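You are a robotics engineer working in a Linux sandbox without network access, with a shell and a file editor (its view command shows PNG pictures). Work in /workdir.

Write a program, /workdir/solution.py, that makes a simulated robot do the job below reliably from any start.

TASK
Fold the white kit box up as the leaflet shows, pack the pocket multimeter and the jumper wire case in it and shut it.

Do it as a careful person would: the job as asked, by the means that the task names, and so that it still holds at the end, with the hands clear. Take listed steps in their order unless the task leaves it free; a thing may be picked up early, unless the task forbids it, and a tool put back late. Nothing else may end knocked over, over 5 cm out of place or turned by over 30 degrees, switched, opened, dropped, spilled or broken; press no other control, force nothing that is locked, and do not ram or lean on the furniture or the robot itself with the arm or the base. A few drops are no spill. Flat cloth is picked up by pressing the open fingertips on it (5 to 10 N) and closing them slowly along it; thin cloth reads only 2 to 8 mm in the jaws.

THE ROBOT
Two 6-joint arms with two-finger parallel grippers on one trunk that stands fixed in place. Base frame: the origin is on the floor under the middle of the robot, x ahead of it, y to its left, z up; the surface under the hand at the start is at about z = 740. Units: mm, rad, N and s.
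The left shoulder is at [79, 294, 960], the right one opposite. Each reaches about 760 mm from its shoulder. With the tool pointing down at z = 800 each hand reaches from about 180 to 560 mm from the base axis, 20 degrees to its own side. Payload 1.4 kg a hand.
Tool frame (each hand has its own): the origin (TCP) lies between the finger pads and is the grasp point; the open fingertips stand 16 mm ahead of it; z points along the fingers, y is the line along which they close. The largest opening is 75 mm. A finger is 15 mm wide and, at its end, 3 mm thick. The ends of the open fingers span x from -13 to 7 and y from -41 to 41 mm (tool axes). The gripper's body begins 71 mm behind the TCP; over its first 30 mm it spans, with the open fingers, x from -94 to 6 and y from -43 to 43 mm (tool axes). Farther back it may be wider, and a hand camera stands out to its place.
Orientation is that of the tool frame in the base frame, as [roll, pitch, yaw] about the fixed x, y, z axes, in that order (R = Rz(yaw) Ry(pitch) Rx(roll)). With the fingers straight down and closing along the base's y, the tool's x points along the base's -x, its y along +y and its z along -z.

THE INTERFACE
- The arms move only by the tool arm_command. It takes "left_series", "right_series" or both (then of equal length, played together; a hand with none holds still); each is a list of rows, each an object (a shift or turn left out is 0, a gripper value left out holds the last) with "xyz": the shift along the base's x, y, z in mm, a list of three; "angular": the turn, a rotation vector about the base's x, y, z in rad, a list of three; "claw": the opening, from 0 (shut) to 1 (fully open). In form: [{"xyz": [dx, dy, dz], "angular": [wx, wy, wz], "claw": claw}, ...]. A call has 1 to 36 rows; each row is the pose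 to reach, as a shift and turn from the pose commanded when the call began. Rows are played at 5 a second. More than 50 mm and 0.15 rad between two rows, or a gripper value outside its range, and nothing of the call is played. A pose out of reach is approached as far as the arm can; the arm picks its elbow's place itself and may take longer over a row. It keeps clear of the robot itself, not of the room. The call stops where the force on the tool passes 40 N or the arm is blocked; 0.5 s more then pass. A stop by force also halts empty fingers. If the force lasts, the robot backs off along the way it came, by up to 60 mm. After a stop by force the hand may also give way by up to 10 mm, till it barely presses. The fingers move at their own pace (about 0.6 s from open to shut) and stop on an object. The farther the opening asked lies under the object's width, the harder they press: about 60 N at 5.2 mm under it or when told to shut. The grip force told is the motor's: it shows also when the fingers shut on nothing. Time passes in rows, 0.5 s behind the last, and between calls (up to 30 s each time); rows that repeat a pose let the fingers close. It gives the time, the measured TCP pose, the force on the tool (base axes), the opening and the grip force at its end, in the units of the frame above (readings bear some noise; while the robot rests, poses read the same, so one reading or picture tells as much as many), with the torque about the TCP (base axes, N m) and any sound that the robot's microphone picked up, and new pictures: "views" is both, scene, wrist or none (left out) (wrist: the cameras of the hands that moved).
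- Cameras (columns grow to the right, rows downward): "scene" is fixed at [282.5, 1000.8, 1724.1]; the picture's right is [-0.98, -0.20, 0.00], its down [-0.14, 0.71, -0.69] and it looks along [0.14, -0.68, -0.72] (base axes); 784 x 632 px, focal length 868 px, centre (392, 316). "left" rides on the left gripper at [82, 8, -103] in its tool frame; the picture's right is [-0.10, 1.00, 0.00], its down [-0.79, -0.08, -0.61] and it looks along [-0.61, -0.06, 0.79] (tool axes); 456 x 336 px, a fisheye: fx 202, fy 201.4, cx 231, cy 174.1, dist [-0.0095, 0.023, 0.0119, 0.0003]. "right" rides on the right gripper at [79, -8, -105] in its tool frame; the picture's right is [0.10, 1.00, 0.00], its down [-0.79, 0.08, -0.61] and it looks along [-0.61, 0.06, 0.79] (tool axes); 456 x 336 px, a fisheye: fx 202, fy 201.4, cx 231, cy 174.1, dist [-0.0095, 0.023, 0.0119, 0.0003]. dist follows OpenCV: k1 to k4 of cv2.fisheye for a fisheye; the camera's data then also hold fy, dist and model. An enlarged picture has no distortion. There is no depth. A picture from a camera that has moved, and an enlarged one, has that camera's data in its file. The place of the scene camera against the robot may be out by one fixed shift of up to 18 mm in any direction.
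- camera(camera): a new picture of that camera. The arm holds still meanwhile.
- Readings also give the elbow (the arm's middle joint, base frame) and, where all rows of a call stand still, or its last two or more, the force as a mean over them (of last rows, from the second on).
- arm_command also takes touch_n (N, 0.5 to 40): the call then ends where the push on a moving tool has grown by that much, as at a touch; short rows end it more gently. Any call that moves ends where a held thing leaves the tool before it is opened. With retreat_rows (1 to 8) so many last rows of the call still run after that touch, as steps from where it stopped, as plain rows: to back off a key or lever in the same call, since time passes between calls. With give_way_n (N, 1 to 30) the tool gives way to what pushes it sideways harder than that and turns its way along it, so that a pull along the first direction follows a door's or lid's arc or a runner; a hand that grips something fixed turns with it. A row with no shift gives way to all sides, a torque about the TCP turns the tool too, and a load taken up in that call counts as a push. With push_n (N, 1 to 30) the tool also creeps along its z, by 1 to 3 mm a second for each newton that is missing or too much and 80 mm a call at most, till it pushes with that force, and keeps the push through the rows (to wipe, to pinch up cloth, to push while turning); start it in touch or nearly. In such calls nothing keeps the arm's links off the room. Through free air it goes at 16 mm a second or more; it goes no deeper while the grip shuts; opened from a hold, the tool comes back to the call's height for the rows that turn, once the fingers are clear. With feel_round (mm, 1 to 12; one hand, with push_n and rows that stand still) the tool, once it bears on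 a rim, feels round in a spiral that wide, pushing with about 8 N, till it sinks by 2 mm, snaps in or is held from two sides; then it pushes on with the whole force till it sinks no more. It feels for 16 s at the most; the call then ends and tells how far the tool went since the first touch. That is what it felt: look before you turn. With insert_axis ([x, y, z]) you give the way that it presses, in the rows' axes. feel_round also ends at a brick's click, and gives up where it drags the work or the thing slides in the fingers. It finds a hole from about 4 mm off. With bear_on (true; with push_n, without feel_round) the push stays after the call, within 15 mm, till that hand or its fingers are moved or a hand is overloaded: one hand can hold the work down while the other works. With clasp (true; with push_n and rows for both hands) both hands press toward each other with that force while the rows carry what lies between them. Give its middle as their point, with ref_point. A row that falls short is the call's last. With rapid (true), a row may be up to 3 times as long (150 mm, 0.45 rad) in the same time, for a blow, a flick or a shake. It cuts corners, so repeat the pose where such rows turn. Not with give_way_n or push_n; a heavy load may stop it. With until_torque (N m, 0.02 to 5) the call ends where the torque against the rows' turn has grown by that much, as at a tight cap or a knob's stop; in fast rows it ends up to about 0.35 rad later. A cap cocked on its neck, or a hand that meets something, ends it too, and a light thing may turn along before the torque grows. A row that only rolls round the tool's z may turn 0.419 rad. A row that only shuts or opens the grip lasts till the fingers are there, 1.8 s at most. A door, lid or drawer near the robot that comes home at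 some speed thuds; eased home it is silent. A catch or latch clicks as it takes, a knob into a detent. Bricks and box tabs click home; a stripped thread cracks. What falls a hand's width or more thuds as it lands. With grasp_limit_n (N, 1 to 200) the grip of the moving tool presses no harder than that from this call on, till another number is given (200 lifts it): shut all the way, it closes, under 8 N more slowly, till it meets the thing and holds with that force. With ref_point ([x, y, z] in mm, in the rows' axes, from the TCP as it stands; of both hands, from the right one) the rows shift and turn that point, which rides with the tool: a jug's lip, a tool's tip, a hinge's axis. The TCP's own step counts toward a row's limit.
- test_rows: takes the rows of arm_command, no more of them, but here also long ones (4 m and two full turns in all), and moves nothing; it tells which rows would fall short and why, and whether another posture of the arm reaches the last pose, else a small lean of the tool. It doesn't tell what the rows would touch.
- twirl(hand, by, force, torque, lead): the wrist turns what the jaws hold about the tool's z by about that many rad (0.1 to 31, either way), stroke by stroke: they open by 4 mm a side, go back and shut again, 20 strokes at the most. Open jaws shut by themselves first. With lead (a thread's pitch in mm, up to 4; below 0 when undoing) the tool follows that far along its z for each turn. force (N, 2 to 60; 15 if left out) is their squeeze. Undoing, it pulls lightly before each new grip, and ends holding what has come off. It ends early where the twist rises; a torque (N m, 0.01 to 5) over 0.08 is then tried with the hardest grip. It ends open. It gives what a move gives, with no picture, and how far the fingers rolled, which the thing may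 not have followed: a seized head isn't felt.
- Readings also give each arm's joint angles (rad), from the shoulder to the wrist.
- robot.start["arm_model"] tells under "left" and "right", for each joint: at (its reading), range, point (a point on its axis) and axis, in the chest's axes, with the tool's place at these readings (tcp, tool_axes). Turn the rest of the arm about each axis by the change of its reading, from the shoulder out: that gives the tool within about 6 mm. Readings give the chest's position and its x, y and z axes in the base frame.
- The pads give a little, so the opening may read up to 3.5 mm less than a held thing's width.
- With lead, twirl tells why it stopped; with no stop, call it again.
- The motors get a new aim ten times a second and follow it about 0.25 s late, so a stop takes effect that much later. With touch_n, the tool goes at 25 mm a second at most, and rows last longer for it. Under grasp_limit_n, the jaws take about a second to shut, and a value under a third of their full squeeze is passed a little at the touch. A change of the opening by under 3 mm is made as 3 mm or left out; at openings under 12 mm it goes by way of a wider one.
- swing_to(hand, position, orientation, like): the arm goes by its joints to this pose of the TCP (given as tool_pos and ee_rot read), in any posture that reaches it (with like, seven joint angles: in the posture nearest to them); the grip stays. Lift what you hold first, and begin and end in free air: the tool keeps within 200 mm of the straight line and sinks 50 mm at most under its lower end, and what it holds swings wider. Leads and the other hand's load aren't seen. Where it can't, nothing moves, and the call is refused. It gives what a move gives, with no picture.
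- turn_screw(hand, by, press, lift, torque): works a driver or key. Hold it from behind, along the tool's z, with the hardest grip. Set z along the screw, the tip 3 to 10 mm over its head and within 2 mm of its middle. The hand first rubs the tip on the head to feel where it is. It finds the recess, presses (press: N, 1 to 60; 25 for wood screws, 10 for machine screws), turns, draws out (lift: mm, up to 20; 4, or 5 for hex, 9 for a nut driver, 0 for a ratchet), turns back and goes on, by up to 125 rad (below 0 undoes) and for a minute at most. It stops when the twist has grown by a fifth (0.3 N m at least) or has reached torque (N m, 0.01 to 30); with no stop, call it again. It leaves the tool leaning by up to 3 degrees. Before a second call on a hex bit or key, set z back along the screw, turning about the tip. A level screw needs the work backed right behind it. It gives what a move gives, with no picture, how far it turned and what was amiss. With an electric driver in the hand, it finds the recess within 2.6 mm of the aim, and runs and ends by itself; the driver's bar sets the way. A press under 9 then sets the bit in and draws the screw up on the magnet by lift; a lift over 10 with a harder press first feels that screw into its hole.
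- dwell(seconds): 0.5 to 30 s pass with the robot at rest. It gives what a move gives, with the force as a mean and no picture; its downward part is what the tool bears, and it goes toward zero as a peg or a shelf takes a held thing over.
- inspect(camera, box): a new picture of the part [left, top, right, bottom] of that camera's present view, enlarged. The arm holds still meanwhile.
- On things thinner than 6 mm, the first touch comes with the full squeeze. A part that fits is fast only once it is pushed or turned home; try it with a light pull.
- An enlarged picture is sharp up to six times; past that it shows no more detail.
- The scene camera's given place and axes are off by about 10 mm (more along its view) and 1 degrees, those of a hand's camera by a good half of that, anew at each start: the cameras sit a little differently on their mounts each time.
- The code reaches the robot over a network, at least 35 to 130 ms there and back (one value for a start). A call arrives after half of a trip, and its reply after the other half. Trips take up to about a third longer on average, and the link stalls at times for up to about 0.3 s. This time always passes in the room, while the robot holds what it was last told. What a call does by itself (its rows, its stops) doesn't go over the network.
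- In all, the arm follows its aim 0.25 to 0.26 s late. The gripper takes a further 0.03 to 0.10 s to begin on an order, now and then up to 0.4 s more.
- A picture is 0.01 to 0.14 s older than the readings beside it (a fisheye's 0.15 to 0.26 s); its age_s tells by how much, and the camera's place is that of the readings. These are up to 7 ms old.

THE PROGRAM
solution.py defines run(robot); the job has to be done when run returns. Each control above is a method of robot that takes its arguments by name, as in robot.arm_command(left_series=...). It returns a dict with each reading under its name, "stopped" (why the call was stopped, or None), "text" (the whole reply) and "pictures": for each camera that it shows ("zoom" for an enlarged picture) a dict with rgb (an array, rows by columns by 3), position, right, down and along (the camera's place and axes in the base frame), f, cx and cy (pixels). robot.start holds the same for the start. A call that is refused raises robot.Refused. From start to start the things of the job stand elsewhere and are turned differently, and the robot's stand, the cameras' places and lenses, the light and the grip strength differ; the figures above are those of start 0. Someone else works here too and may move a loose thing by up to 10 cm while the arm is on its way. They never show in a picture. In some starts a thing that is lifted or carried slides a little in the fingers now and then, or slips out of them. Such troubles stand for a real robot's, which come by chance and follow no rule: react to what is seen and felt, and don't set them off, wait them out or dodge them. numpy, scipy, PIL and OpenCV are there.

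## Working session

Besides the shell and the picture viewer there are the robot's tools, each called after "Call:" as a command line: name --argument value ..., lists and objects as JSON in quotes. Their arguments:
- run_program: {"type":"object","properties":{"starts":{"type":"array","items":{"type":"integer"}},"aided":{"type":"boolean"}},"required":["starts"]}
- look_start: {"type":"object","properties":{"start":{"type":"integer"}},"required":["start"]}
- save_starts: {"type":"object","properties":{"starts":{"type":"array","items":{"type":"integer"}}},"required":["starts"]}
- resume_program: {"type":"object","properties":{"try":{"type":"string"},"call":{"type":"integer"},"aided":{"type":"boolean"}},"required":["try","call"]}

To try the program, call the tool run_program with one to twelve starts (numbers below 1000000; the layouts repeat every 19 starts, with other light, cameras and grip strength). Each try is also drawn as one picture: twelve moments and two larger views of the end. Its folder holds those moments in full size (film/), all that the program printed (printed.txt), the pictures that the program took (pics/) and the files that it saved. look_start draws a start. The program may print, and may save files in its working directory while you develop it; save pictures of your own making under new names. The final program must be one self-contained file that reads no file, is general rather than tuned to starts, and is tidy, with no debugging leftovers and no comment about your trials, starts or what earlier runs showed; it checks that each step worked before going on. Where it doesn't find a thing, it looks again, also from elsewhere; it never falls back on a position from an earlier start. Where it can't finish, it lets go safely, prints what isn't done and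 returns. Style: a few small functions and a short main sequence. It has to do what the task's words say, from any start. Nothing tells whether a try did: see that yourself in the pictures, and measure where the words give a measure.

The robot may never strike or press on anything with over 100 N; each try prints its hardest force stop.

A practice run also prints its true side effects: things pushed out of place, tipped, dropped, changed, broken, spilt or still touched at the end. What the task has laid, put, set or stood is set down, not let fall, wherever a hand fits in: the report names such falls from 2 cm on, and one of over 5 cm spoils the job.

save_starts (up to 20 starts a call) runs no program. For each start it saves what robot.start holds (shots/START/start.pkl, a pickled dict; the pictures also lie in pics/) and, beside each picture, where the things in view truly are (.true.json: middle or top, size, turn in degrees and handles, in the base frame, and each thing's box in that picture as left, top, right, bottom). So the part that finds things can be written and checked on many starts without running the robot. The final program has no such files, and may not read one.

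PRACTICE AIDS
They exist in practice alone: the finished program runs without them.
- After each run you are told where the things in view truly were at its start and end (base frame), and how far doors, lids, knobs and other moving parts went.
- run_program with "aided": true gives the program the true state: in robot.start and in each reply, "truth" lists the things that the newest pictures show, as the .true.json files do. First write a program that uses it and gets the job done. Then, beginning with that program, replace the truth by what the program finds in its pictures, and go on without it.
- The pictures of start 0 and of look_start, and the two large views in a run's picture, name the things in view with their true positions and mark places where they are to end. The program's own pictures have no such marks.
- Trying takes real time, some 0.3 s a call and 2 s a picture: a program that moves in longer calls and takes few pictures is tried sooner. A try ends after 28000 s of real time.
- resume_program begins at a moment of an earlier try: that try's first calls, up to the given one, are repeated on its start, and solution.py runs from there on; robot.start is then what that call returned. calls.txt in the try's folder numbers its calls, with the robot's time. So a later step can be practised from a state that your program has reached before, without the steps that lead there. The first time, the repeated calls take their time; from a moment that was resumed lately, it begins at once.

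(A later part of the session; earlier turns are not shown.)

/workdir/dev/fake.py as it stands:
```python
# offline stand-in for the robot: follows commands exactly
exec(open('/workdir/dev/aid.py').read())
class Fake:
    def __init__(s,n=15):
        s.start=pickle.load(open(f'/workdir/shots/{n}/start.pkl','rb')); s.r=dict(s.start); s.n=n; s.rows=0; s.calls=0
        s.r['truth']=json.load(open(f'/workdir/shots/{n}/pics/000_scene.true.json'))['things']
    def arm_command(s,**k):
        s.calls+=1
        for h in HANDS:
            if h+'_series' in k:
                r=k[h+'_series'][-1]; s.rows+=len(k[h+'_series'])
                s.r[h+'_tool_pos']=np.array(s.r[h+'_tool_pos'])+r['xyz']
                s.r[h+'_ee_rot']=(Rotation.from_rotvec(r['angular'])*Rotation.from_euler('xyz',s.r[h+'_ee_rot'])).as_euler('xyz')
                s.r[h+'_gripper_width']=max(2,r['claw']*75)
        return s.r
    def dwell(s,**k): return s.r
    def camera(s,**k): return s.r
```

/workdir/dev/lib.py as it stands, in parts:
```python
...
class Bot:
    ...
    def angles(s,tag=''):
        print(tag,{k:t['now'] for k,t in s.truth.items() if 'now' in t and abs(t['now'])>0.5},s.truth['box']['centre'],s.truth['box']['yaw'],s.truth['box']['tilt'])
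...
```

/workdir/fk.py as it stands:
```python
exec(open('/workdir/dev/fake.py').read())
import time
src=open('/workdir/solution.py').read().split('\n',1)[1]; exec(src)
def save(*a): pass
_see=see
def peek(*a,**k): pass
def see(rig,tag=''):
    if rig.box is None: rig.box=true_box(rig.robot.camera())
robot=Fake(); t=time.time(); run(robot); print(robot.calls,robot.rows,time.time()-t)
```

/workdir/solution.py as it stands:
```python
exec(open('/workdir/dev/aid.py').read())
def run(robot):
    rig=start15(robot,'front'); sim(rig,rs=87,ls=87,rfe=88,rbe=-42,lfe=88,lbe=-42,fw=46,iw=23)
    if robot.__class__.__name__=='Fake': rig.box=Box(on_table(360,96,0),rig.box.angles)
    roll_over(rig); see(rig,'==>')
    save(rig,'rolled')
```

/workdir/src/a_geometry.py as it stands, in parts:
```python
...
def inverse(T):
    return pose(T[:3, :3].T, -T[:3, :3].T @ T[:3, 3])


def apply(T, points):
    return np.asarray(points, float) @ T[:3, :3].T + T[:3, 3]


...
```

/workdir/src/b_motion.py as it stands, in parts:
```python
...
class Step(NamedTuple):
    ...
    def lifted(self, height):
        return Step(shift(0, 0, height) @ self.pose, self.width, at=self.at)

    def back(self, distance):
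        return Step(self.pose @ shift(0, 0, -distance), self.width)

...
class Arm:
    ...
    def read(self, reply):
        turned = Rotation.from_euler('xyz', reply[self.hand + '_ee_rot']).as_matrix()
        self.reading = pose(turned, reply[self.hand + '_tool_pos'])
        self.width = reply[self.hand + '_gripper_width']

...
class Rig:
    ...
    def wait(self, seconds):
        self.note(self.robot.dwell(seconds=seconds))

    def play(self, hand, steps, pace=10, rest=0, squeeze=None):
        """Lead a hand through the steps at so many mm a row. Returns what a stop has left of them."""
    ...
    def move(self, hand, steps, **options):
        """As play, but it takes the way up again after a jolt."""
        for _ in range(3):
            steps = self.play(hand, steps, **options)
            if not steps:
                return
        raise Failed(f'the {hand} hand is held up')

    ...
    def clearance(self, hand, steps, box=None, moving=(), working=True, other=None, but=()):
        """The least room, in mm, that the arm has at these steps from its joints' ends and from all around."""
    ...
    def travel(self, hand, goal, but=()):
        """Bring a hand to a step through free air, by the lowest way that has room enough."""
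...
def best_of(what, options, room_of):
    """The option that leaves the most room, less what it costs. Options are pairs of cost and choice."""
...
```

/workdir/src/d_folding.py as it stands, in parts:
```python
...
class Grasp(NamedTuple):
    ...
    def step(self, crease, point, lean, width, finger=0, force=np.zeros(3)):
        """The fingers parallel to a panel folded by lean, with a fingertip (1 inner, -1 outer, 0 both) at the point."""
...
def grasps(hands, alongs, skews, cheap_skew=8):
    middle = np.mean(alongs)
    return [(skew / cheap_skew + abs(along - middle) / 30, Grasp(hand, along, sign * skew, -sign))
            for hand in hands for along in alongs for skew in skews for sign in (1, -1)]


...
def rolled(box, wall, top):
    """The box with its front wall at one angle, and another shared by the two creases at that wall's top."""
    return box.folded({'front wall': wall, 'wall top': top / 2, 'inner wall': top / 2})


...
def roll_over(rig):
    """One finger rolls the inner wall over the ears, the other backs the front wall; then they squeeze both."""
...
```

```bash
cd /workdir && cat src/b_motion.py
```

```text
# ---------------------------------------------------------------- moving

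class Step(NamedTuple):
    """Where a hand is truly to be, how wide open, and with what force it is to push there."""
    pose: np.ndarray
    width: float
    force: np.ndarray = np.zeros(3)
    at: np.ndarray = TIP

    def moved(self, offset):
        return self._replace(pose=shift(*offset) @ self.pose)

    def lifted(self, height):
        return Step(shift(0, 0, height) @ self.pose, self.width, at=self.at)

    def back(self, distance):
        return Step(self.pose @ shift(0, 0, -distance), self.width)

    def toward(self, other, share):
        return Step(blend(self.pose, other.pose, share),
                    *(a + (b - a) * share for a, b in zip(self[1:], other[1:])))


def parked(hand):
    return Step(chain(hand, np.array([-0.6, 0.0, 1.55, 1.3, np.pi / 2, 0]))[0], WIDEST)


def stride(A, B, pace):
    """How many rows it takes from one pose to the next at so many mm a row."""
    angle = np.linalg.norm(rotvec(B[:3, :3] @ A[:3, :3].T))
    return max(np.linalg.norm(B[:3, 3] - A[:3, 3]), 310 * angle) / pace


class Arm:
    def __init__(self, hand, reply):
        self.hand = hand
        self.offsets = np.zeros(6)  # true joint angles less those read
        self.read(reply)
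        self.command = self.reading
        self.step = Step(self.reading, WIDEST)

    def read(self, reply):
        turned = Rotation.from_euler('xyz', reply[self.hand + '_ee_rot']).as_matrix()
        self.reading = pose(turned, reply[self.hand + '_tool_pos'])
        self.width = reply[self.hand + '_gripper_width']

    @property
    def pose(self):
        return chain(self.hand, joints_for(self.hand, self.reading) + self.offsets)[0]

    def aim(self, step):
        """The joint angles to command so that the soft arm rests at the step's pose under the step's force."""
        q = joints_for(self.hand, step.pose)
        T, axes, points = chain(self.hand, q)
        torques = np.cross(axes, apply(T, step.at) - points) @ step.force
        return q - self.offsets + torques / JOINT_STIFFNESS

    def command_for(self, step):
        return chain(self.hand, self.aim(step))[0]


class Rig:
    """The robot's two arms and what they must keep clear of."""

    def __init__(self, robot):
        self.robot = robot
        self.arms = {hand: Arm(hand, robot.start) for hand in HANDS}
        self.box = None
        self.things = {}

    def note(self, reply):
        for arm in self.arms.values():
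            arm.read(reply)
        self.reply = reply
        for l in reply['text'].split('\n'):
            if not re.match('left|right|chest|time|stopped', l): debug('TEXT', l[:150])
        return reply

    def wait(self, seconds):
        self.note(self.robot.dwell(seconds=seconds))

    def play(self, hand, steps, pace=10, rest=0, squeeze=None):
        """Lead a hand through the steps at so many mm a row. Returns what a stop has left of them."""
        arm, rows = self.arms[hand], []
        last, command = arm.step, arm.command
        for step in steps:
            count = int(max(stride(last.pose, step.pose, pace), stride(command, arm.command_for(step), pace))) + 1
            for i in range(count):
                between = last.toward(step, (i + 1) / count)
                aim = arm.command_for(between)
                parts = int(stride(command, aim, 45)) + 1
                rows += [(blend(command, aim, (k + 1) / parts), between) for k in range(parts)]
                command = aim
            last = step
        rows += rows[-1:] * rest
        options = {'grasp_limit_n': squeeze} if squeeze else {}
        for first in range(0, len(rows), 36):
            part = rows[first:first + 36]
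            series = [{'xyz': (T[:3, 3] - arm.command[:3, 3]).tolist(),
                       'angular': rotvec(T[:3, :3] @ arm.command[:3, :3].T).tolist(),
                       'claw': float(np.clip(step.width / WIDEST, 0, 1))} for T, step in part]
            reply = self.note(self.robot.arm_command(**{hand + '_series': series}, **options))
            arm.command, arm.step = part[-1]
            if reply['stopped'] or 'out of reach' in reply['text']:
                debug('STOP', (reply['stopped'] or '')[:200], [l for l in reply['text'].split('\n') if 'reach' in l])
                row = re.search(r'row (\d+)', reply['stopped'] or '')
                left = [step for _, step in rows[first + (min(int(row[1]), len(part)) - 1 if row else 0):]]
                arm.command, arm.step = arm.reading, Step(arm.pose, left[0].width)
                return left
        return []

    def move(self, hand, steps, **options):
        """As play, but it takes the way up again after a jolt."""
        for _ in range(3):
            steps = self.play(hand, steps, **options)
            if not steps:
                return
        raise Failed(f'the {hand} hand is held up')

    def grip(self, hand, width, squeeze=FIRM):
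        self.move(hand, [self.arms[hand].step._replace(width=width)], rest=2, squeeze=squeeze)
        return self.arms[hand].width

    def clearance(self, hand, steps, box=None, moving=(), working=True, other=None, but=()):
        """The least room, in mm, that the arm has at these steps from its joints' ends and from all around."""
        arm, mate = self.arms[hand], self.arms[HANDS[hand == 'left']]
        other = other or mate.step
        mates = [arm_balls(mate.hand, q, other.width) for q in (joints_for(mate.hand, other.pose), mate.aim(other))]
        postures = [(joints_for(hand, step.pose), arm.aim(step), step.width) for step in steps]
        angles = np.array([q for true, aim, _ in postures for q in (true, aim)])
        room = {'joints': 150 * np.minimum(angles - JOINT_RANGE[:, 0], JOINT_RANGE[:, 1] - angles).min()}
        if room['joints'] > -10:
            true, aimed = (np.array([arm_balls(hand, p[k], p[2]) for p in postures]) for k in (0, 1))
            bulk = true[:, FINGERTIP_BALLS if working else 0:].reshape(-1, 4)
            for balls, theirs in zip((true, aimed), mates):
                balls, theirs = balls[:, FINGERTIP_BALLS:].reshape(-1, 4), theirs[FINGERTIP_BALLS:]
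                apart = cdist(balls[:, :3], theirs[:, :3]) - balls[:, 3:] - theirs[:, 3]
                room['arm'] = min(room.get('arm', 99), apart.min() - 8)
                room['stand'] = min(room.get('stand', 99), *(block.gaps(balls).min() - 12 for block in STAND))
            for block in [TABLE_TOP] + (box or self.box).blocks(moving):
                room[block.name] = 2 * block.gaps(bulk).min()
            for name, block in self.things.items():
                if name not in but:
                    room[name] = block.gaps(true.reshape(-1, 4)).min() - 8
        self.tightest = min(room, key=room.get)
        return room[self.tightest]

    def travel(self, hand, goal, but=()):
        """Bring a hand to a step through free air, by the lowest way that has room enough."""
        start = self.arms[hand].step._replace(force=np.zeros(3))
        ends = min(self.clearance(hand, [start, goal], working=False, but=but), 16)
        home = joints_for(hand, parked(hand).pose)
        ways = []
        for lift, homeward in itertools.product((0, 50, 100, 150), (0, 0.3, 0.6, 1)):
            a, b = (joints_for(hand, step.moved(lift * Z).pose) for step in (start, goal))
            middle = (a + b) / 2 * (1 - homeward) + home * homeward
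            arc = [a + (middle - a) * s for s in np.arange(6) / 6] + [middle + (b - middle) * s for s in np.arange(7) / 6]
            way = [Step(chain(hand, q)[0], goal.width) for q in arc]
            way = [start.moved(lift / 2 * Z)] + way + [goal.moved(lift / 2 * Z), goal]
            ways.append((lift + 200 * homeward, way))
        best = None
        for _, way in sorted(ways, key=lambda w: w[0]):
            room = self.clearance(hand, way, working=False, but=but)
            if best is None or room > best[0]:
                best = room, way, self.tightest
            if room > ends - 2:
                break
        if best[0] < 5: debug('travel', hand, best[0], best[2])
        self.move(hand, thinned([start] + best[1], 40), pace=42)

    def park(self, hand):
        if stride(self.arms[hand].step.pose, parked(hand).pose, 10) > 1:
            self.travel(hand, parked(hand))


def thinned(steps, pace):
    """The steps after the first, without those that lie less than a row apart."""
    kept = steps[:1]
    for step, following in zip(steps[1:], steps[2:]):
        if stride(kept[-1].pose, following.pose, pace) > 1:
            kept.append(step)
    return kept[1:] + steps[-1:]


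def best_of(what, options, room_of):
    """The option that leaves the most room, less what it costs. Options are pairs of cost and choice."""
    best = (-np.inf, None, None)
    for cost, option in sorted(options, key=lambda pair: pair[0]):
        if 20 - cost <= best[0]:
            break
        room = room_of(option)
        merit = np.interp(room, (-100, -2, 0, 6, 20), (-2000, -1000, -30, 6, 20)) - cost
        if merit > best[0]:
            best = merit, room, option
    debug('plan', what, describe(best[2]), room_of(best[2]), RIG[0].tightest)
    if best[1] < -2:
        raise Failed(f'no room to {what}')
    return best[2]
```

```bash
cd /workdir && cat src/d_folding.py
```

```text
# ---------------------------------------------------------------- folding

class Grasp(NamedTuple):
    """A way to come at a panel: with which hand, where along its crease, slanted how far and which way round."""
    hand: str
    along: float
    skew: float
    flip: int

    def step(self, crease, point, lean, width, finger=0, force=np.zeros(3)):
        """The fingers parallel to a panel folded by lean, with a fingertip (1 inner, -1 outer, 0 both) at the point."""
        out, slant = ray(lean), ray(self.skew)
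        z = -out * slant[0] + Z * slant[1]
        x = self.flip * (out * slant[1] + Z * slant[0])
        axes = np.array([x, cross(z, x), z]).T
        tip = np.array([np.interp(x @ out, (-0.1, 0.1), (5, -8)) if abs(self.skew) < 45 else -1.5, finger * width / 2 * (axes[:, 1] @ ray(lean + 90)), 16])
        return Step(crease @ pose(axes, point + self.along * Z - axes @ tip), width, force, tip)

    def astride(self, crease, angle, radius, width, force=np.zeros(3)):
        return self.step(crease, radius * ray(angle), angle, width, force=force)


def grasps(hands, alongs, skews, cheap_skew=8):
    middle = np.mean(alongs)
    return [(skew / cheap_skew + abs(along - middle) / 30, Grasp(hand, along, sign * skew, -sign))
            for hand in hands for along in alongs for skew in skews for sign in (1, -1)]


def other(hand):
    return HANDS[hand == 'left']


def pointing(azimuth, tilt, roll):
    """Tool axes: the fingers point down, with the wrist tilted toward the azimuth."""
    return (turn(ray(azimuth + 90), tilt) @ turn(Z, azimuth + roll) @ turn(Y, 180))[:3, :3]


def touching(axes, point, toward, width=0, force=0):
    """The step in which the shut fingertips, coming along `toward`, touch a face at the point and push on it."""
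    corners = np.array([(x, y, 16) for x in (-8, 5) for y in (-3, 3)])
    reach = corners @ axes.T @ toward
    tip = corners[reach > reach.max() - 1].mean(0)
    return Step(pose(axes, point - axes @ tip), width, force * toward, tip)


def holds(rig, hand, y, force=23):
    """Ways for a hand to press the base down, leaning out of the other hand's way."""
    away = heading(rig.box.frame) + 90 * SIDE[hand]
    return [((45 - tilt) / 2 + abs(swing) / 8 + abs(abs(roll) - 90) / 3 + abs(x) / 20,
             touching(pointing(away + swing, tilt, roll), apply(rig.box.frame, (x, y, CARD)), -Z, force=force))
            for swing in (0, -25, 25) for tilt in (45, 35, 25) for roll in (90, -90, 60, -60, 120, -120)
            for x in (0, -30, 30)]


def hold(rig, hand, y):
    step = best_of('hold the box', holds(rig, hand, y), lambda s: rig.clearance(hand, [s, s.lifted(60)]))
    rig.travel(hand, step.lifted(60))
    rig.move(hand, [step.lifted(10)], pace=20, squeeze=FIRM)
    rig.move(hand, [step._replace(force=step.force / 8)], pace=4)
    rig.move(hand, [step], pace=16)


def let_go(rig, hand):
    step = rig.arms[hand].step
    rig.move(hand, [step.lifted(0), step.lifted(60)], pace=20)


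def nip(rig, name, depth, alongs, hands=HANDS, inset=16):
    """Raise a flat panel's edge off the table: one finger pins the card inside the crease, the other lifts the edge."""
    crease = rig.box.crease(name)
    width = min(depth + inset + 7, WIDEST)
    pin = np.array([-inset, CARD / 2, 0])

    def steps(grasp):
        down = grasp.step(crease, pin, 87.2, width, 1)
        pressed = [down._replace(force=-force * Z, at=down.at * (1, share, 1)) for force, share in ((3, 0), (18, 0.55))]
        rocked = [grasp.step(crease, pin, lean, width - 8, 1, -18 * Z) for lean in (88, 91, 100, 110, 119)]
        return [down.lifted(50), down.lifted(10)] + pressed + rocked

    grasp = best_of('raise the ' + name, grasps(hands, alongs, (0, 12, 24), 2), lambda g: rig.clearance(
        g.hand, steps(g), other=parked(other(g.hand)) if len(hands) > 1 else None))
    hand, (above, near, touching, pressing, *rocked) = grasp.hand, steps(grasp)
    if len(hands) > 1:
        rig.park(other(hand))
    rig.travel(hand, above)
    rig.move(hand, [near], pace=20)
    stages = [(touching, 4), (pressing, 14), (pressing._replace(width=0), 14)]
    stages += [(step._replace(width=0), pace) for step, pace in zip(rocked, (3, 3, 9, 9, 7))]
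    arm = rig.arms[hand]
    held = all(not rig.play(hand, [step], pace=pace, squeeze=10) and arm.width > depth - 15 for step, pace in stages)
    if held:
        rig.wait(5)
    peek(rig, 'rocked', hand)
    last = arm.step._replace(width=min(arm.width + 8, WIDEST))
    rig.play(hand, [last], squeeze=FIRM)
    rig.move(hand, [last.lifted(0), last.lifted(50)], pace=20)
    return held


def pinching(grasp, crease, depth, now, lean=84):
    """Steps that take a raised edge between the jaws: the outer pad carries it up while they close."""
    bite = min(depth * ray(now)[1], 15)
    ready = grasp.step(crease, depth * ray(now) - (bite + 1.5) * ray(lean) + 9 * X, lean, 56, -1)
    closing, down = [], -3 * Z * (bite < 15)
    for width in (32, 20, 11, 3):
        angle = max(now, lean - np.degrees(np.arctan2(width - 3, bite)))
        step = grasp.step(crease, depth * ray(angle) - bite * ray(lean) - ray(lean + 90), lean, width, -1, down * (width > 11))
        closing.append(step._replace(width=0))
    return [ready.back(55), ready.back(10), ready._replace(force=down)], closing, depth - bite


def pinch(rig, hand, opened, closing):
    rig.travel(hand, opened[0])
    rig.move(hand, opened[1:2], pace=20)
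    rig.move(hand, opened[2:], pace=4)
    rig.move(hand, closing[:1], pace=50, squeeze=14)
    rig.wait(1.5)
    rig.move(hand, closing[1:], pace=4)
    held = rig.grip(hand, 0)
    peek(rig, 'gripped', hand)
    return 1 < held < 7


def swinging(grasp, crease, start, end, radius, force=0 * Z):
    return [grasp.astride(crease, angle, radius, 0, force) for angle in np.linspace(start, end, 2 + int(abs(end - start) / 10))]


def bend(rig, name, depth, alongs, hands=HANDS, force=27):
    """Take a raised panel between the jaws and crease it far enough over that it springs back to about upright."""
    crease, now = rig.box.crease(name), rig.box.angles[name]

    def steps(grasp):
        opened, closing, radius = pinching(grasp, crease, depth, now)
        over = swinging(grasp, crease, 85, 126, radius)
        pressed = [grasp.step(crease, radius * ray(angle) + CARD / 2 * ray(angle - 90), lean, width, -1,
                              crease[:3, :3] @ (-5, -push, 0))
                   for angle, lean, width, push in ((139, 122, 14, 12), (146, 112, 20, 20), (153, 108, 22, force))]
        return opened, closing, over + [over[-1]._replace(force=-10 * Z)], pressed, pressed[1::-1] + over[:0:-1]

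    grasp = best_of('bend the ' + name, grasps(hands, alongs, (0, 15, 25, 35)), lambda g: rig.clearance(
        g.hand, sum(steps(g), [])[::2], moving=[name], other=parked(other(g.hand))))
    hand, (opened, closing, over, down, back) = grasp.hand, steps(grasp)
    rig.park(other(hand))
    pinch(rig, hand, opened, closing)
    rig.move(hand, over, pace=20)
    for st in down:
        rig.move(hand, [st], pace=14)
        peek(rig, 'down', hand)
    rig.wait(10)
    peek(rig, 'peak', hand)
    rig.move(hand, back[:3], pace=10, rest=2)
    rig.move(hand, back[3:], pace=20)
    rig.grip(hand, 30)
    rig.move(hand, [rig.arms[hand].step.back(50)], pace=20)


def twisting(grasp, crease, now, start, peak, radius):
    """Steps that take a panel between the jaws from the end of its crease, and roll it round that."""
    opened = grasp.step(crease, radius * ray(now), start, 44)
    over = swinging(grasp, crease, start, peak, radius, 0 * Z)
    back = swinging(grasp, crease, peak, 0.58 * peak, radius, 0 * Z)
    loose = back[-1]._replace(width=24)
    return [opened.back(35), opened], over, back, [loose, loose.back(35)]


def twist(rig, hand, name, options, steps, moving):
    choice = best_of('fold the ' + name, options, lambda c: rig.clearance(hand, sum(steps(c), [])[::2], moving=moving))
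    coming, over, back, leaving = steps(choice)
    rig.travel(hand, coming[0])
    rig.move(hand, coming[1:], pace=15)
    rig.move(hand, over[:1], pace=5, rest=3, squeeze=FIRM)
    peek(rig, 'gripped', hand)
    rig.move(hand, over[1:], pace=25)
    rig.wait(6)
    peek(rig, 'peak', hand)
    rig.move(hand, back, pace=25)
    rig.move(hand, leaving[:1], rest=2)
    rig.move(hand, leaving[1:], pace=20)


def fold_ear(rig, hand, name):
    side, now = PANELS[name].parent, rig.box.angles[name]
    up = np.sign(rig.box.crease(name)[2, 2])
    crease = rig.box.folded({side: 87}).crease(name)

    def steps(choice):
        grasp, ahead, peak = choice
        return twisting(grasp, crease, now, now + ahead, peak, 39)

    options = [(abs(slant) / 5 + ahead / 4 + (peak < 150) * 20 + (150 - peak) / 4,
                (Grasp(hand, 27 * up, -up * (90 + slant), flip), ahead, peak))
               for slant in (0, -15, 15) for flip in (1, -1) for ahead in (0, 20, 40) for peak in (150, 120, 90)
               if peak > 1.7 * now + 10]
    twist(rig, hand, name, options, steps, [side])


def carry(rig, name, goal, hands=HANDS):
    """Take the box by a standing wall and slide it to the goal."""
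    angle = rig.box.angles[name]
    way = [Box(blend(rig.box.frame, goal, share), rig.box.angles) for share in np.linspace(0, 1, 5)]

    def steps(grasp):
        return [grasp.astride(box.crease(name), angle, 25, 0) for box in way]

    def room(grasp):
        first, *_, last = steps(grasp)
        return min(rig.clearance(grasp.hand, [step._replace(width=44), step.back(50)], box, [name],
                                 other=parked(other(grasp.hand))) for step, box in ((first, way[0]), (last, way[-1])))

    grasp = best_of('move the box', grasps(hands, (-35, 0, 35), (0, 15, 25, 35)), room)
    hand, (first, *rest) = grasp.hand, steps(grasp)
    rig.park(other(hand))
    rig.travel(hand, first._replace(width=44).back(50))
    rig.move(hand, [first._replace(width=44)], pace=15)
    rig.grip(hand, 0)
    rig.move(hand, rest, pace=12, rest=1)
    rig.grip(hand, 30)
    rig.move(hand, [rig.arms[hand].step.back(50)], pace=20)
    rig.box = way[-1]


def rolled(box, wall, top):
    """The box with its front wall at one angle, and another shared by the two creases at that wall's top."""
    return box.folded({'front wall': wall, 'wall top': top / 2, 'inner wall': top / 2})


def raise_front(rig):
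    """Take the inner wall by its edge and draw the front wall up against the ears."""
    box, crease = rig.box, rig.box.crease('wall top')
    edge = apply(inverse(crease) @ box.frames['inner wall'], (0, -179, CARD / 2))
    now, depth = np.degrees(np.arctan2(edge[1], edge[0])), np.hypot(*edge[:2])

    def steps(grasp):
        opened, closing, radius = pinching(grasp, crease, depth, now)

        def at(wall, top, force):
            return grasp.astride(rolled(box, wall, top).crease('inner wall'), top / 2, radius - 3, 0, force)

        up = [at(wall, 82 - wall * 0.8, wall / 25 * box.frame[:3, :3] @ (0, ray(wall)[1], ray(wall)[0]))
              for wall in np.linspace(0, 88, 8)]
        return opened, closing, up, [at(70, 14, 0 * Z), at(54, 14, 0 * Z)]

    grasp = best_of('raise the front wall', grasps(['right'], (-15, 0, 15), (0, 15, 25)), lambda g: rig.clearance(
        'right', sum(steps(g), [])[::2], moving=['front wall']))
    opened, closing, up, back = steps(grasp)
    pinch(rig, 'right', opened, closing)
    rig.move('right', up, pace=12)
    rig.wait(6)
    peek(rig, 'peak', 'right')
    rig.move('right', back, pace=12)
    rig.grip('right', 30)
    rig.move('right', [rig.arms['right'].step.back(50)], pace=20)


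def roll_over(rig):
    """One finger rolls the inner wall over the ears, the other backs the front wall; then they squeeze both."""
    box, crease = rig.box, rig.box.crease('front wall')
    wall, top = box.angles['front wall'], box.angles['wall top'] + box.angles['inner wall']

    def steps(grasp):
        def at(wall, top, radius, lean, width, push=0, off=0):
            inner = inverse(crease) @ rolled(box, wall, top).crease('inner wall')
            force = crease[:3, :3] @ (push * ray(wall + top + 75))
            return grasp.step(crease, apply(inner, (radius, -CARD / 2 - off, 0)), lean, width, 1, force)

        near = at(wall, top, 13, 45, 30, off=15)
        over = [at(angle, top, 13, 45, 36, 1.5, 2) for angle in np.linspace(wall, 88, 3)]
        over += [at(90, *way) for way in ((30, 12, 45, 45, 11, 2), (50, 12, 52, 45, 12, 1), (75, 13, 62, 45, 12),
                                          (100, 15, 75, 42, 11), (120, 22, 85, 36, 9), (140, 30, 90, 30, 6))]
        return [near.back(60), near], over, [at(90, 180, 26, 90, 10, 3)._replace(width=0)]

    grasp = best_of('roll the wall over', grasps(['right'], (0,), (0, 12, 24), 3), lambda g: rig.clearance(
        'right', sum(steps(g), []), moving=['front wall']))
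    coming, over, squeezing = steps(grasp)
    rig.travel('right', coming[0])
    rig.move('right', coming[1:], pace=20)
    for st in over:
        rig.move('right', [st], pace=10)
        peek(rig, 'over', 'right')
    rig.move('right', squeezing, pace=4, rest=4)
    peek(rig, 'squeezed', 'right')
    for limit in (22,):
        rig.move('right', [squeezing[0]._replace(width=14)], rest=3)
        rig.move('right', squeezing, rest=4, squeeze=limit)
        peek(rig, 'light', 'right')
        rig.play('right', [squeezing[0]._replace(force=-30 * Z)], pace=14, rest=2)
        peek(rig, 'slid', 'right')
    rig.wait(4)
    loose = rig.arms['right'].step.lifted(0)._replace(width=50)
    rig.move('right', [loose], rest=3, squeeze=FIRM)
    rig.move('right', [loose.lifted(70)], pace=20)
```

Call:
resume_program --try "046_start15" --call 291 --aided true

```text
start 15: the program ran to its end; ended at 660 s after 33 calls; force stops 0; side effects: kit box is still touched; picture: runs/047_start15/film.png
truly, at the start (base frame, mm): white kit box middle [408.0, 105.0, 741.0], turned 5.0 degrees; pocket multimeter middle [339.0, -268.0, 751.0], turned -165.0 degrees; white kit box inside top [408.0, 107.0, 743.0], turned 5.0 degrees; jumper wire case middle [467.0, -211.0, 749.0], turned 131.0 degrees; white kit box inner wall middle [421.0, -53.0, 741.0], turned to 0.0 degrees (shut 90.0, open 0.0); white kit box wall top middle [419.0, -26.0, 741.0], turned to -0.0 degrees (shut 90.0, open 0.0); white kit box left front ear middle [297.0, -12.0, 741.0], turned to -0.0 degrees (shut 90.0, open 0.0); white kit box lid flap middle [383.0, 405.0, 741.0], turned to 0.0 degrees (shut 90.0, open 0.0); white kit box front wall middle [417.0, 0.0, 741.0], turned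 to -0.0 degrees (shut 90.0, open 0.0); white kit box left lid wing middle [281.0, 304.0, 741.0], turned to 0.0 degrees (shut 90.0, open 0.0); white kit box lid middle [391.0, 310.0, 741.0], turned to 0.0 degrees (shut 90.0, open 0.0); white kit box right front ear middle [537.0, 8.0, 741.0], turned to -0.0 degrees (shut 90.0, open 0.0); white kit box left back ear middle [280.0, 200.0, 741.0], turned to 0.0 degrees (shut 90.0, open 0.0); white kit box left side middle [288.0, 95.0, 741.0], turned to 0.0 degrees (shut 90.0, open 0.0); white kit box right lid wing middle [501.0, 322.0, 741.0], turned to 0.0 degrees (shut 90.0, open 0.0); white kit box back wall middle [399.0, 210.0, 741.0], turned to -0.0 degrees (shut 90.0, open 0.0)
truly, at the end (base frame, mm): white kit box middle [361.0, 94.0, 741.0], turned 0.0 degrees; pocket multimeter middle [339.0, -268.0, 751.0], turned -165.0 degrees; white kit box inside top [361.0, 96.0, 743.0], turned 0.0 degrees; jumper wire case middle [467.0, -211.0, 749.0], turned 131.0 degrees; white kit box back wall middle [361.0, 200.0, 741.0], turned to 0.2 degrees (shut 90.0, open 0.0); white kit box inner wall middle [360.0, -10.0, 803.0], turned to 65.5 degrees (shut 90.0, open 0.0); white kit box wall top middle [360.0, -19.0, 781.0], turned to 3.5 degrees (shut 90.0, open 0.0); white kit box left side middle [265.0, 95.0, 765.0], turned to 91.9 degrees (shut 90.0, open 0.0); white kit box right side middle [457.0, 94.0, 765.0], turned to 91.7 degrees (shut 90.0, open 0.0); white kit box left back ear middle [248.0, 193.0, 765.0], turned to -40.3 degrees (shut 90.0, open 0.0); white kit box front wall middle [360.0, -2.0, 760.0], turned to 50.5 degrees (shut 90.0, open 0.0); white kit box right back ear middle [475.0, 192.0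, 765.0], turned to -42.8 degrees (shut 90.0, open 0.0); white kit box right front ear middle [427.0, 15.0, 764.0], turned to 88.5 degrees (shut 90.0, open 0.0); white kit box left front ear middle [294.0, 16.0, 764.0], turned to 88.6 degrees (shut 90.0, open 0.0); white kit box lid middle [362.0, 300.0, 742.0], turned to -0.2 degrees (shut 90.0, open 0.0); white kit box left lid wing middle [251.0, 303.0, 742.0], turned to 0.2 degrees (shut 90.0, open 0.0)
truly, parts that move: white kit box inner wall turns from 90 (shut) to 0 (open) degrees: 0 at the start, -0.1 to 111.2 on the way, 65.5 at the end; white kit box wall top turns from 90 (shut) to 0 (open) degrees: -0 at the start, -0.4 to 15.2 on the way, 3.5 at the end; white kit box left front ear turns from 90 (shut) to 0 (open) degrees: -0 at the start, -40.2 to 149.3 on the way, 88.6 at the end; white kit box lid flap turns from 90 (shut) to 0 (open) degrees: 0 at the start, 0 to 0 on the way, 0 at the end; white kit box front wall turns from 90 (shut) to 0 (open) degrees: -0 at the start, -0.2 to 90.5 on the way, 50.5 at the end; white kit box left lid wing turns from 90 (shut) to 0 (open) degrees: 0 at the start, 0 to 0.3 on the way, 0.2 at the end; white kit box lid turns from 90 (shut) to 0 (open) degrees: 0 at the start, -0.2 to 0 on the way, -0.2 at the end; white kit box right front ear turns from 90 (shut) to 0 (open) degrees: -0 at the start, -42.5 to 149.7 on the way, 88.5 at the end
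[622.0] start 361,94,-0.3 rs=85 ls=87 rfe=88 lfe=88 rbe=-43 lbe=-40 fw=46 iw=23
plan roll the wall over right 0 0 1 65.8 joints
[625.9] over 361,94,-0.3 rs=85 ls=87 rfe=88 lfe=88 rbe=-43 lbe=-40 fw=49 wt=2 iw=26| r [ -5.7 -125. 54.4][ -5.7 -150.2 28.4] e[0.8 2.5 3.6][0.8 0.1 0.2] w36.2 F[ 2 0 -2]
[627.1] over 361,94,-0.3 rs=85 ls=87 rfe=88 lfe=88 rbe=-43 lbe=-40 fw=65 wt=3 iw=28| r [ -6.5 -106.4 63.7][ -6.6 -131.8 37.9] e[-0. 0.5 -0.1][ 0.5 0.1 -0. ] w36.2 F[ 0 -1 -1]
[628.4] over 361,94,-0.3 rs=85 ls=87 rfe=88 lfe=89 rbe=-43 lbe=-40 fw=80 wt=4 iw=32| r [ -6.8 -83.5 69.8][ -6.6 -109. 44.1] e[-0.2 -0.4 1.2][ 0.2 -0.3 0.1] w36.2 F[ 1 -2 0]
[629.6] over 361,94,-0.3 rs=85 ls=87 rfe=90 lfe=90 rbe=-43 lbe=-40 fw=90 wt=6 iw=36| r [ -9.2 -59.4 79. ][ -7. -89.6 45.7] e[-1.7 21.2 10.4][ 2.7 -2.1 1.9] w45.0 F[ 0 -2 1]
[631.5] over 361,94,-0.3 rs=85 ls=87 rfe=90 lfe=90 rbe=-43 lbe=-40 fw=90 wt=9 iw=48| r [ -9.5 -53.4 71.4][ -7.5 -87.1 41.4] e[-2.1 22.7 3.3][ 3.7 -1.7 1.8] w45.1 F[-1 -1 4]
[633.8] over 361,94,-0.3 rs=85 ls=87 rfe=89 lfe=89 rbe=-43 lbe=-40 fw=88 wt=13 iw=63| r [-10.7 -54. 62.3][ -9.5 -93. 39.1] e[-3.6 16.5 -4.1][ 2.8 -0.6 1.4] w45.4 F[2 2 4]
[636.4] over 361,94,-0.2 rs=86 ls=87 rfe=87 lfe=88 rbe=-43 lbe=-40 fw=71 wt=14 iw=101| r [-11.5 -69. 48.3][ -11.4 -110.5 38.3] e[ -4.7 -3.2 -14.8][-1.4 0.8 0.4] w42.6 F[-2 0 7]
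[638.8] over 361,94,-0.2 rs=86 ls=87 rfe=86 lfe=88 rbe=-43 lbe=-40 fw=64 wt=13 iw=103| r [-12.7 -75.8 49.3][ -12.8 -111.6 48.5] e[ -5.6 -17.4 -13.8][-3.8 1.9 -0.1] w35.8 F[-1 0 5]
[640.0] over 361,94,-0.2 rs=86 ls=87 rfe=86 lfe=88 rbe=-43 lbe=-40 fw=59 wt=10 iw=103| r [-14.2 -79.3 51.7][ -14.1 -108.9 55. ] e[ -7. -29.9 -9.4][-6.5 2.5 0.1] w29.8 F[-3 -4 2]
[642.5] squeezed 361,94,-0.2 rs=86 ls=87 rfe=86 lfe=88 rbe=-43 lbe=-40 fw=56 wt=9 iw=100| r [-13.3 -81.6 53.4][-13.3 -81.6 53.4] e[ -6.3 -26.3 3.3][-5.6 2. 0.3] w0.0 F[-1 -2 4]
[646.1] light 361,94,-0.2 rs=86 ls=87 rfe=87 lfe=88 rbe=-43 lbe=-40 fw=59 wt=10 iw=101| r [-12.9 -79.2 53.2][-12.9 -79.2 53.2] e[ -5.8 -24.2 3. ][-4.9 2.1 0.3] w0.0 F[-1 -1 2]
[648.8] slid 361,94,-0.2 rs=90 ls=90 rfe=88 lfe=88 rbe=-43 lbe=-40 fw=59 wt=10 iw=111| r [-17.2 -78.8 37.8][-17.2 -78.8 37.8] e[ -9.9 -23.4 -12.4][-5.9 2.3 0.4] w0.0 F[ 0 0 30]
[658.4] ==> 361,94,-0.3 rs=92 ls=92 rfe=88 lfe=89 rbe=-43 lbe=-40 fw=50 wt=4 iw=66
CHECKPOINT rolled
```

```bash
cd /workdir && cat last.sh && ./last.sh 60
```

```text
#!/bin/bash
cat $(ls -d /workdir/runs/* | tail -1)/printed.txt | cut -c1-${2:-200} | head -${1:-60}
[622.0] start 361,94,-0.3 rs=85 ls=87 rfe=88 lfe=88 rbe=-43 lbe=-40 fw=46 iw=23
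plan roll the wall over right 0 0 1 65.8 joints
[625.9] over 361,94,-0.3 rs=85 ls=87 rfe=88 lfe=88 rbe=-43 lbe=-40 fw=49 wt=2 iw=26| r [ -5.7 -125. 54.4][ -5.7 -150.2 28.4] e[0.8 2.5 3.6][0.8 0.1 0.2] w36.2 F[ 2 0 -2]
[627.1] over 361,94,-0.3 rs=85 ls=87 rfe=88 lfe=88 rbe=-43 lbe=-40 fw=65 wt=3 iw=28| r [ -6.5 -106.4 63.7][ -6.6 -131.8 37.9] e[-0. 0.5 -0.1][ 0.5 0.1 -0. ] w36.2 F[ 0 -1 -1]
[628.4] over 361,94,-0.3 rs=85 ls=87 rfe=88 lfe=89 rbe=-43 lbe=-40 fw=80 wt=4 iw=32| r [ -6.8 -83.5 69.8][ -6.6 -109. 44.1] e[-0.2 -0.4 1.2][ 0.2 -0.3 0.1] w36.2 F[ 1 -2 0]
[629.6] over 361,94,-0.3 rs=85 ls=87 rfe=90 lfe=90 rbe=-43 lbe=-40 fw=90 wt=6 iw=36| r [ -9.2 -59.4 79. ][ -7. -89.6 45.7] e[-1.7 21.2 10.4][ 2.7 -2.1 1.9] w45.0 F[ 0 -2 1]
[631.5] over 361,94,-0.3 rs=85 ls=87 rfe=90 lfe=90 rbe=-43 lbe=-40 fw=90 wt=9 iw=48| r [ -9.5 -53.4 71.4][ -7.5 -87.1 41.4] e[-2.1 22.7 3.3][ 3.7 -1.7 1.8] w45.1 F[-1 -1 4]
[633.8] over 361,94,-0.3 rs=85 ls=87 rfe=89 lfe=89 rbe=-43 lbe=-40 fw=88 wt=13 iw=63| r [-10.7 -54. 62.3][ -9.5 -93. 39.1] e[-3.6 16.5 -4.1][ 2.8 -0.6 1.4] w45.4 F[2 2 4]
[636.4] over 361,94,-0.2 rs=86 ls=87 rfe=87 lfe=88 rbe=-43 lbe=-40 fw=71 wt=14 iw=101| r [-11.5 -69. 48.3][ -11.4 -110.5 38.3] e[ -4.7 -3.2 -14.8][-1.4 0.8 0.4] w42.6 F[-2 0 7]
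[638.8] over 361,94,-0.2 rs=86 ls=87 rfe=86 lfe=88 rbe=-43 lbe=-40 fw=64 wt=13 iw=103| r [-12.7 -75.8 49.3][ -12.8 -111.6 48.5] e[ -5.6 -17.4 -13.8][-3.8 1.9 -0.1] w35.8 F[-1 0 5]
[640.0] over 361,94,-0.2 rs=86 ls=87 rfe=86 lfe=88 rbe=-43 lbe=-40 fw=59 wt=10 iw=103| r [-14.2 -79.3 51.7][ -14.1 -108.9 55. ] e[ -7. -29.9 -9.4][-6.5 2.5 0.1] w29.8 F[-3 -4 2]
[642.5] squeezed 361,94,-0.2 rs=86 ls=87 rfe=86 lfe=88 rbe=-43 lbe=-40 fw=56 wt=9 iw=100| r [-13.3 -81.6 53.4][-13.3 -81.6 53.4] e[ -6.3 -26.3 3.3][-5.6 2. 0.3] w0.0 F[-1 -2 4]
[646.1] light 361,94,-0.2 rs=86 ls=87 rfe=87 lfe=88 rbe=-43 lbe=-40 fw=59 wt=10 iw=101| r [-12.9 -79.2 53.2][-12.9 -79.2 53.2] e[ -5.8 -24.2 3. ][-4.9 2.1 0.3] w0.0 F[-1 -1 2]
[648.8] slid 361,94,-0.2 rs=90 ls=90 rfe=88 lfe=88 rbe=-43 lbe=-40 fw=59 wt=10 iw=111| r [-17.2 -78.8 37.8][-17.2 -78.8 37.8] e[ -9.9 -23.4 -12.4][-5.9 2.3 0.4] w0.0 F[ 0 0 30]
[658.4] ==> 361,94,-0.3 rs=92 ls=92 rfe=88 lfe=89 rbe=-43 lbe=-40 fw=50 wt=4 iw=66
CHECKPOINT rolled
```

```bash
cd /workdir && grep -n "" runs/046_start15/printed.txt | cut -c1-190 | tail -32
```

```text
9:travel right 4.1 joints
10:[481.6] gripped 361,94,-0.3 rs=85 ls=90 rfe=87 lfe=-40 rbe=-43 lbe=-40| r [-131.8 -108.9 28.9][-130.2 -110.3 28.9] e[-3.4 2.9 0.3][ 1. 1.1 -0. ] w2.2 F[ 0 -1 0]
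11:[497.9] peak 361,94,-0.3 rs=85 ls=86 rfe=87 lfe=91 rbe=-43 lbe=-40| r [-53.3 -69.9 34.8][-53.3 -67.7 34.8] e[-0.5 9. 2.2][ 1.3 -0.4 0.7] w2.2 F[-1 2 -1]
12:[503.5] --> 361,94,-0.3 rs=85 ls=86 rfe=87 lfe=52 rbe=-43 lbe=-40
13:plan fold the left front ear right 27.0 -90.0 1 0 150 17.3 stand
14:[512.9] gripped 361,94,-0.3 rs=85 ls=86 rfe=87 lfe=52 rbe=-43 lbe=-40| r [-70.4 -94.6 32.1][-71.7 -96.3 32. ] e[1.2 2.6 2.2][ 0.3 -0.4 0. ] w2.1 F[-1 0 -1]
15:[526.2] peak 361,94,-0.3 rs=85 ls=87 rfe=87 lfe=149 rbe=-43 lbe=-40| r [-82.6 -42.9 30.7][-80.8 -44. 30.7] e[0.1 6.3 1.5][ 1.2 0.1 -0.8] w2.1 F[0 1 0]
16:[532.2] --> 361,94,-0.3 rs=85 ls=87 rfe=87 lfe=88 rbe=-43 lbe=-40
17:plan raise the wall top right 15 -12 1 20.6 right front ear
18:[558.6] rocked 361,94,-0.3 rs=85 ls=87 rfe=87 lfe=88 rbe=-43 lbe=-40 wt=10 iw=26| r [ -24.4 -130.3 -1.4][ -24.2 -168.5 21.7] e[-8.7 -7.9 -9.4][-1.9 2.1 -0.8] w44.6 F[-1 -2 15]
19:[561.5] --> True 361,94,-0.3 rs=85 ls=87 rfe=87 lfe=88 rbe=-43 lbe=-40 iw=9
20:plan raise the wall top right 15 -12 1 20.4 right front ear
21:[588.5] rocked 361,94,-0.2 rs=85 ls=87 rfe=87 lfe=88 rbe=-43 lbe=-40 wt=10 iw=37| r [ -25.6 -128.4 -1.7][ -25.4 -167.6 21.3] e[-9.7 -6.6 -9.3][-1.4 2.1 -0.8] w45.4 F[-1 0 16]
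22:[591.1] --> True 361,94,-0.2 rs=85 ls=87 rfe=87 lfe=88 rbe=-43 lbe=-40 iw=16
23:plan raise the front wall right 0 0 1 21.5 joints
24:[604.0] gripped 361,94,-0.2 rs=85 ls=87 rfe=87 lfe=88 rbe=-43 lbe=-40 fw=8 wt=15 iw=60| r [ -8.2 -135.5 43.2][ -8.2 -137.7 43. ] e[-1.5 -4.6 4.6][-0.5 0.6 0. ] w2.2 F[ 0 -1 1]
25:[614.3] peak 361,94,-0.3 rs=85 ls=87 rfe=89 lfe=89 rbe=-43 lbe=-40 fw=83 wt=1 iw=18| r [-10. -77.1 86.2][-10. -79.2 86.6] e[-3.5 -0.9 -2.5][-0.4 0.6 0.2] w2.2 F[-2 -4 -2]
26:[620.8] ==> 361,94,-0.3 rs=85 ls=87 rfe=88 lfe=88 rbe=-43 lbe=-40 fw=46 iw=23
27:CHECKPOINT front
28:plan roll the wall over right 0 -12 1 26.3 right front ear
29:[626.8] over 361,94,-0.3 rs=85 ls=87 rfe=88 lfe=88 rbe=-43 lbe=-40 fw=62 wt=5 iw=37| r [ 2.7 -101.6 77.6][ 2.5 -161.8 76.9] e[2.5 3.1 3.3][ 0.7 -0.3 -0.2] w60.2 F[2 2 1]
30:[628.3] over 361,94,-0.3 rs=85 ls=87 rfe=88 lfe=88 rbe=-43 lbe=-40 fw=76 wt=5 iw=37| r [ 2.1 -81.9 79.4][ 2.3 -142.1 78.9] e[2.2 2.8 2.2][ 0.4 -0.2 0.2] w60.2 F[-3 -4 1]
31:[629.6] over 361,94,-0.3 rs=85 ls=87 rfe=90 lfe=90 rbe=-43 lbe=-40 fw=90 wt=6 iw=37| r [ 1.5 -62.1 77.6][ 1.3 -122.3 76.8] e[1.3 2.6 1.2][ 0.7 -0.3 -0.1] w60.2 F[-1 -3 0]
32:[630.9] over 361,94,-0.3 rs=85 ls=87 rfe=91 lfe=90 rbe=-43 lbe=-40 fw=91 wt=13 iw=57| r [ 0.7 -52.1 64.9][ 0.6 -112.1 64.7] e[ 0.6 -0.2 0.8][ 0.2 -0.2 -0.1] w60.0 F[-1 -3 5]
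33:[632.3] over 361,94,-0.3 rs=85 ls=87 rfe=91 lfe=90 rbe=-43 lbe=-40 fw=91 wt=16 iw=96| r [ -0. -50.4 44.5][ -0.3 -107.4 45.5] e[-0.1 -4.7 -4. ][-1. 0. -0.3] w57.0 F[ 0 -2 6]
34:[633.9] over 361,94,-0.2 rs=86 ls=87 rfe=90 lfe=90 rbe=-43 lbe=-40 fw=90 wt=14 iw=127| r [ -3.3 -51.1 21.2][ -3.5 -99.3 21.7] e[ -3.3 -2. -13.6][-0.6 0.5 -0.2] w48.2 F[-2 -1 6]
35:[635.0] over 361,94,-0.2 rs=86 ls=87 rfe=90 lfe=90 rbe=-43 lbe=-40 fw=90 wt=13 iw=128| r [ -2.1 -51. 17. ][ -2.2 -87.6 16.6] e[-2. 3.5 -8.2][ 0.6 0.4 -0.1] w36.6 F[-2 1 3]
36:[636.3] over 361,94,-0.3 rs=87 ls=87 rfe=90 lfe=90 rbe=-43 lbe=-40 fw=90 wt=16 iw=130| r [ -1.7 -52.9 5.6][ -1.8 -81.7 5.3] e[ -1.9 6. -10.5][ 0.6 0. -0.2] w28.8 F[2 2 0]
37:[] ['stopped', 'text', 'truth', 'pictures']
38:[639.6] squeezed 361,94,-0.3 rs=88 ls=88 rfe=90 lfe=90 rbe=-43 lbe=-40 fw=91 wt=57 iw=122| r [ -3.1 -69.7 2.8][ -3.1 -78. 2.8] e[ -3. 3.6 -11.2][ 0.2 0.5 -0.2] w8.3 F[ 0 -1 -1]
39:[647.4] ==> 361,94,-0.3 rs=88 ls=88 rfe=88 lfe=88 rbe=-43 lbe=-40 fw=52 wt=31 iw=74
40:CHECKPOINT rolled
```

```bash
cd /workdir && python - <<'E'
import re
s=open('src/d_folding.py').read()
i=s.index('def roll_over')
s=s[:i]+'''def roll_over(rig):
    """One finger rolls the inner wall over the ears, the other backs the front wall; then they squeeze both."""
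    box, crease = rig.box, rig.box.crease('front wall')
    wall, top = box.angles['front wall'], box.angles['wall top'] + box.angles['inner wall']

    def steps(grasp):
        def at(wall, top, radius, lean, width, push=(0, 0), off=0):
            inner = inverse(crease) @ rolled(box, wall, top).crease('inner wall')
            force = crease[:3, :3] @ (-push[0], -push[1], 0)
            return grasp.step(crease, apply(inner, (radius, -CARD / 2 - off, 0)), lean, width, 1, force)

        near = at(wall, top, 15, 60, 40, off=15)
        over = [at(angle, top, 15, lean, 40, (1, 0), 3) for angle, lean in ((wall, 60), (70, 75), (88, 90))]
        over += [at(90, *way) for way in ((45, 13, 90, 40, (3, 3), 2), (60, 13, 90, 40, (3, 5), 1), (75, 13, 90, 40, (2, 6)), (90, 14, 90, 40, (1, 6)),
                                          (105, 16, 90, 38, (0, 6)), (120, 22, 90, 36, (0, 4)), (140, 28, 92, 32, (0, 2)))]
        return [near.back(60), near], over, [at(90, 180, 26, 95, 12)._replace(width=0)]

    grasp = best_of('roll the wall over', grasps(['right'], (0,), (0, 12, 24), 3), lambda g: rig.clearance(
        'right', sum(steps(g), []), moving=['front wall']))
    coming, over, squeezing = steps(grasp)
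    rig.travel('right', coming[0])
    rig.move('right', coming[1:], pace=20)
    for st in over:
        rig.move('right', [st], pace=10)
        peek(rig, 'over', 'right')
    rig.move('right', squeezing, pace=4, rest=4)
    peek(rig, 'squeezed', 'right')
    for limit in (15, 22):
        rig.move('right', [squeezing[0]._replace(width=18)], rest=3)
        peek(rig, 'open', 'right')
        rig.move('right', squeezing, rest=4, squeeze=limit)
        peek(rig, 'light', 'right')
        rig.play('right', [squeezing[0]._replace(force=-32 * Z)], pace=14, rest=2)
        peek(rig, 'slid', 'right')
    rig.wait(4)
    loose = rig.arms['right'].step.lifted(0)._replace(width=50)
    rig.move('right', [loose], rest=3, squeeze=FIRM)
    rig.move('right', [loose.lifted(70)], pace=20)
'''
open('src/d_folding.py','w').write(s)
E
python fk.py | tail -5 | cut -c1-200
```

```text
plan roll the wall over right 0 0 1 46.3 joints
21 116 0.10063505172729492
```

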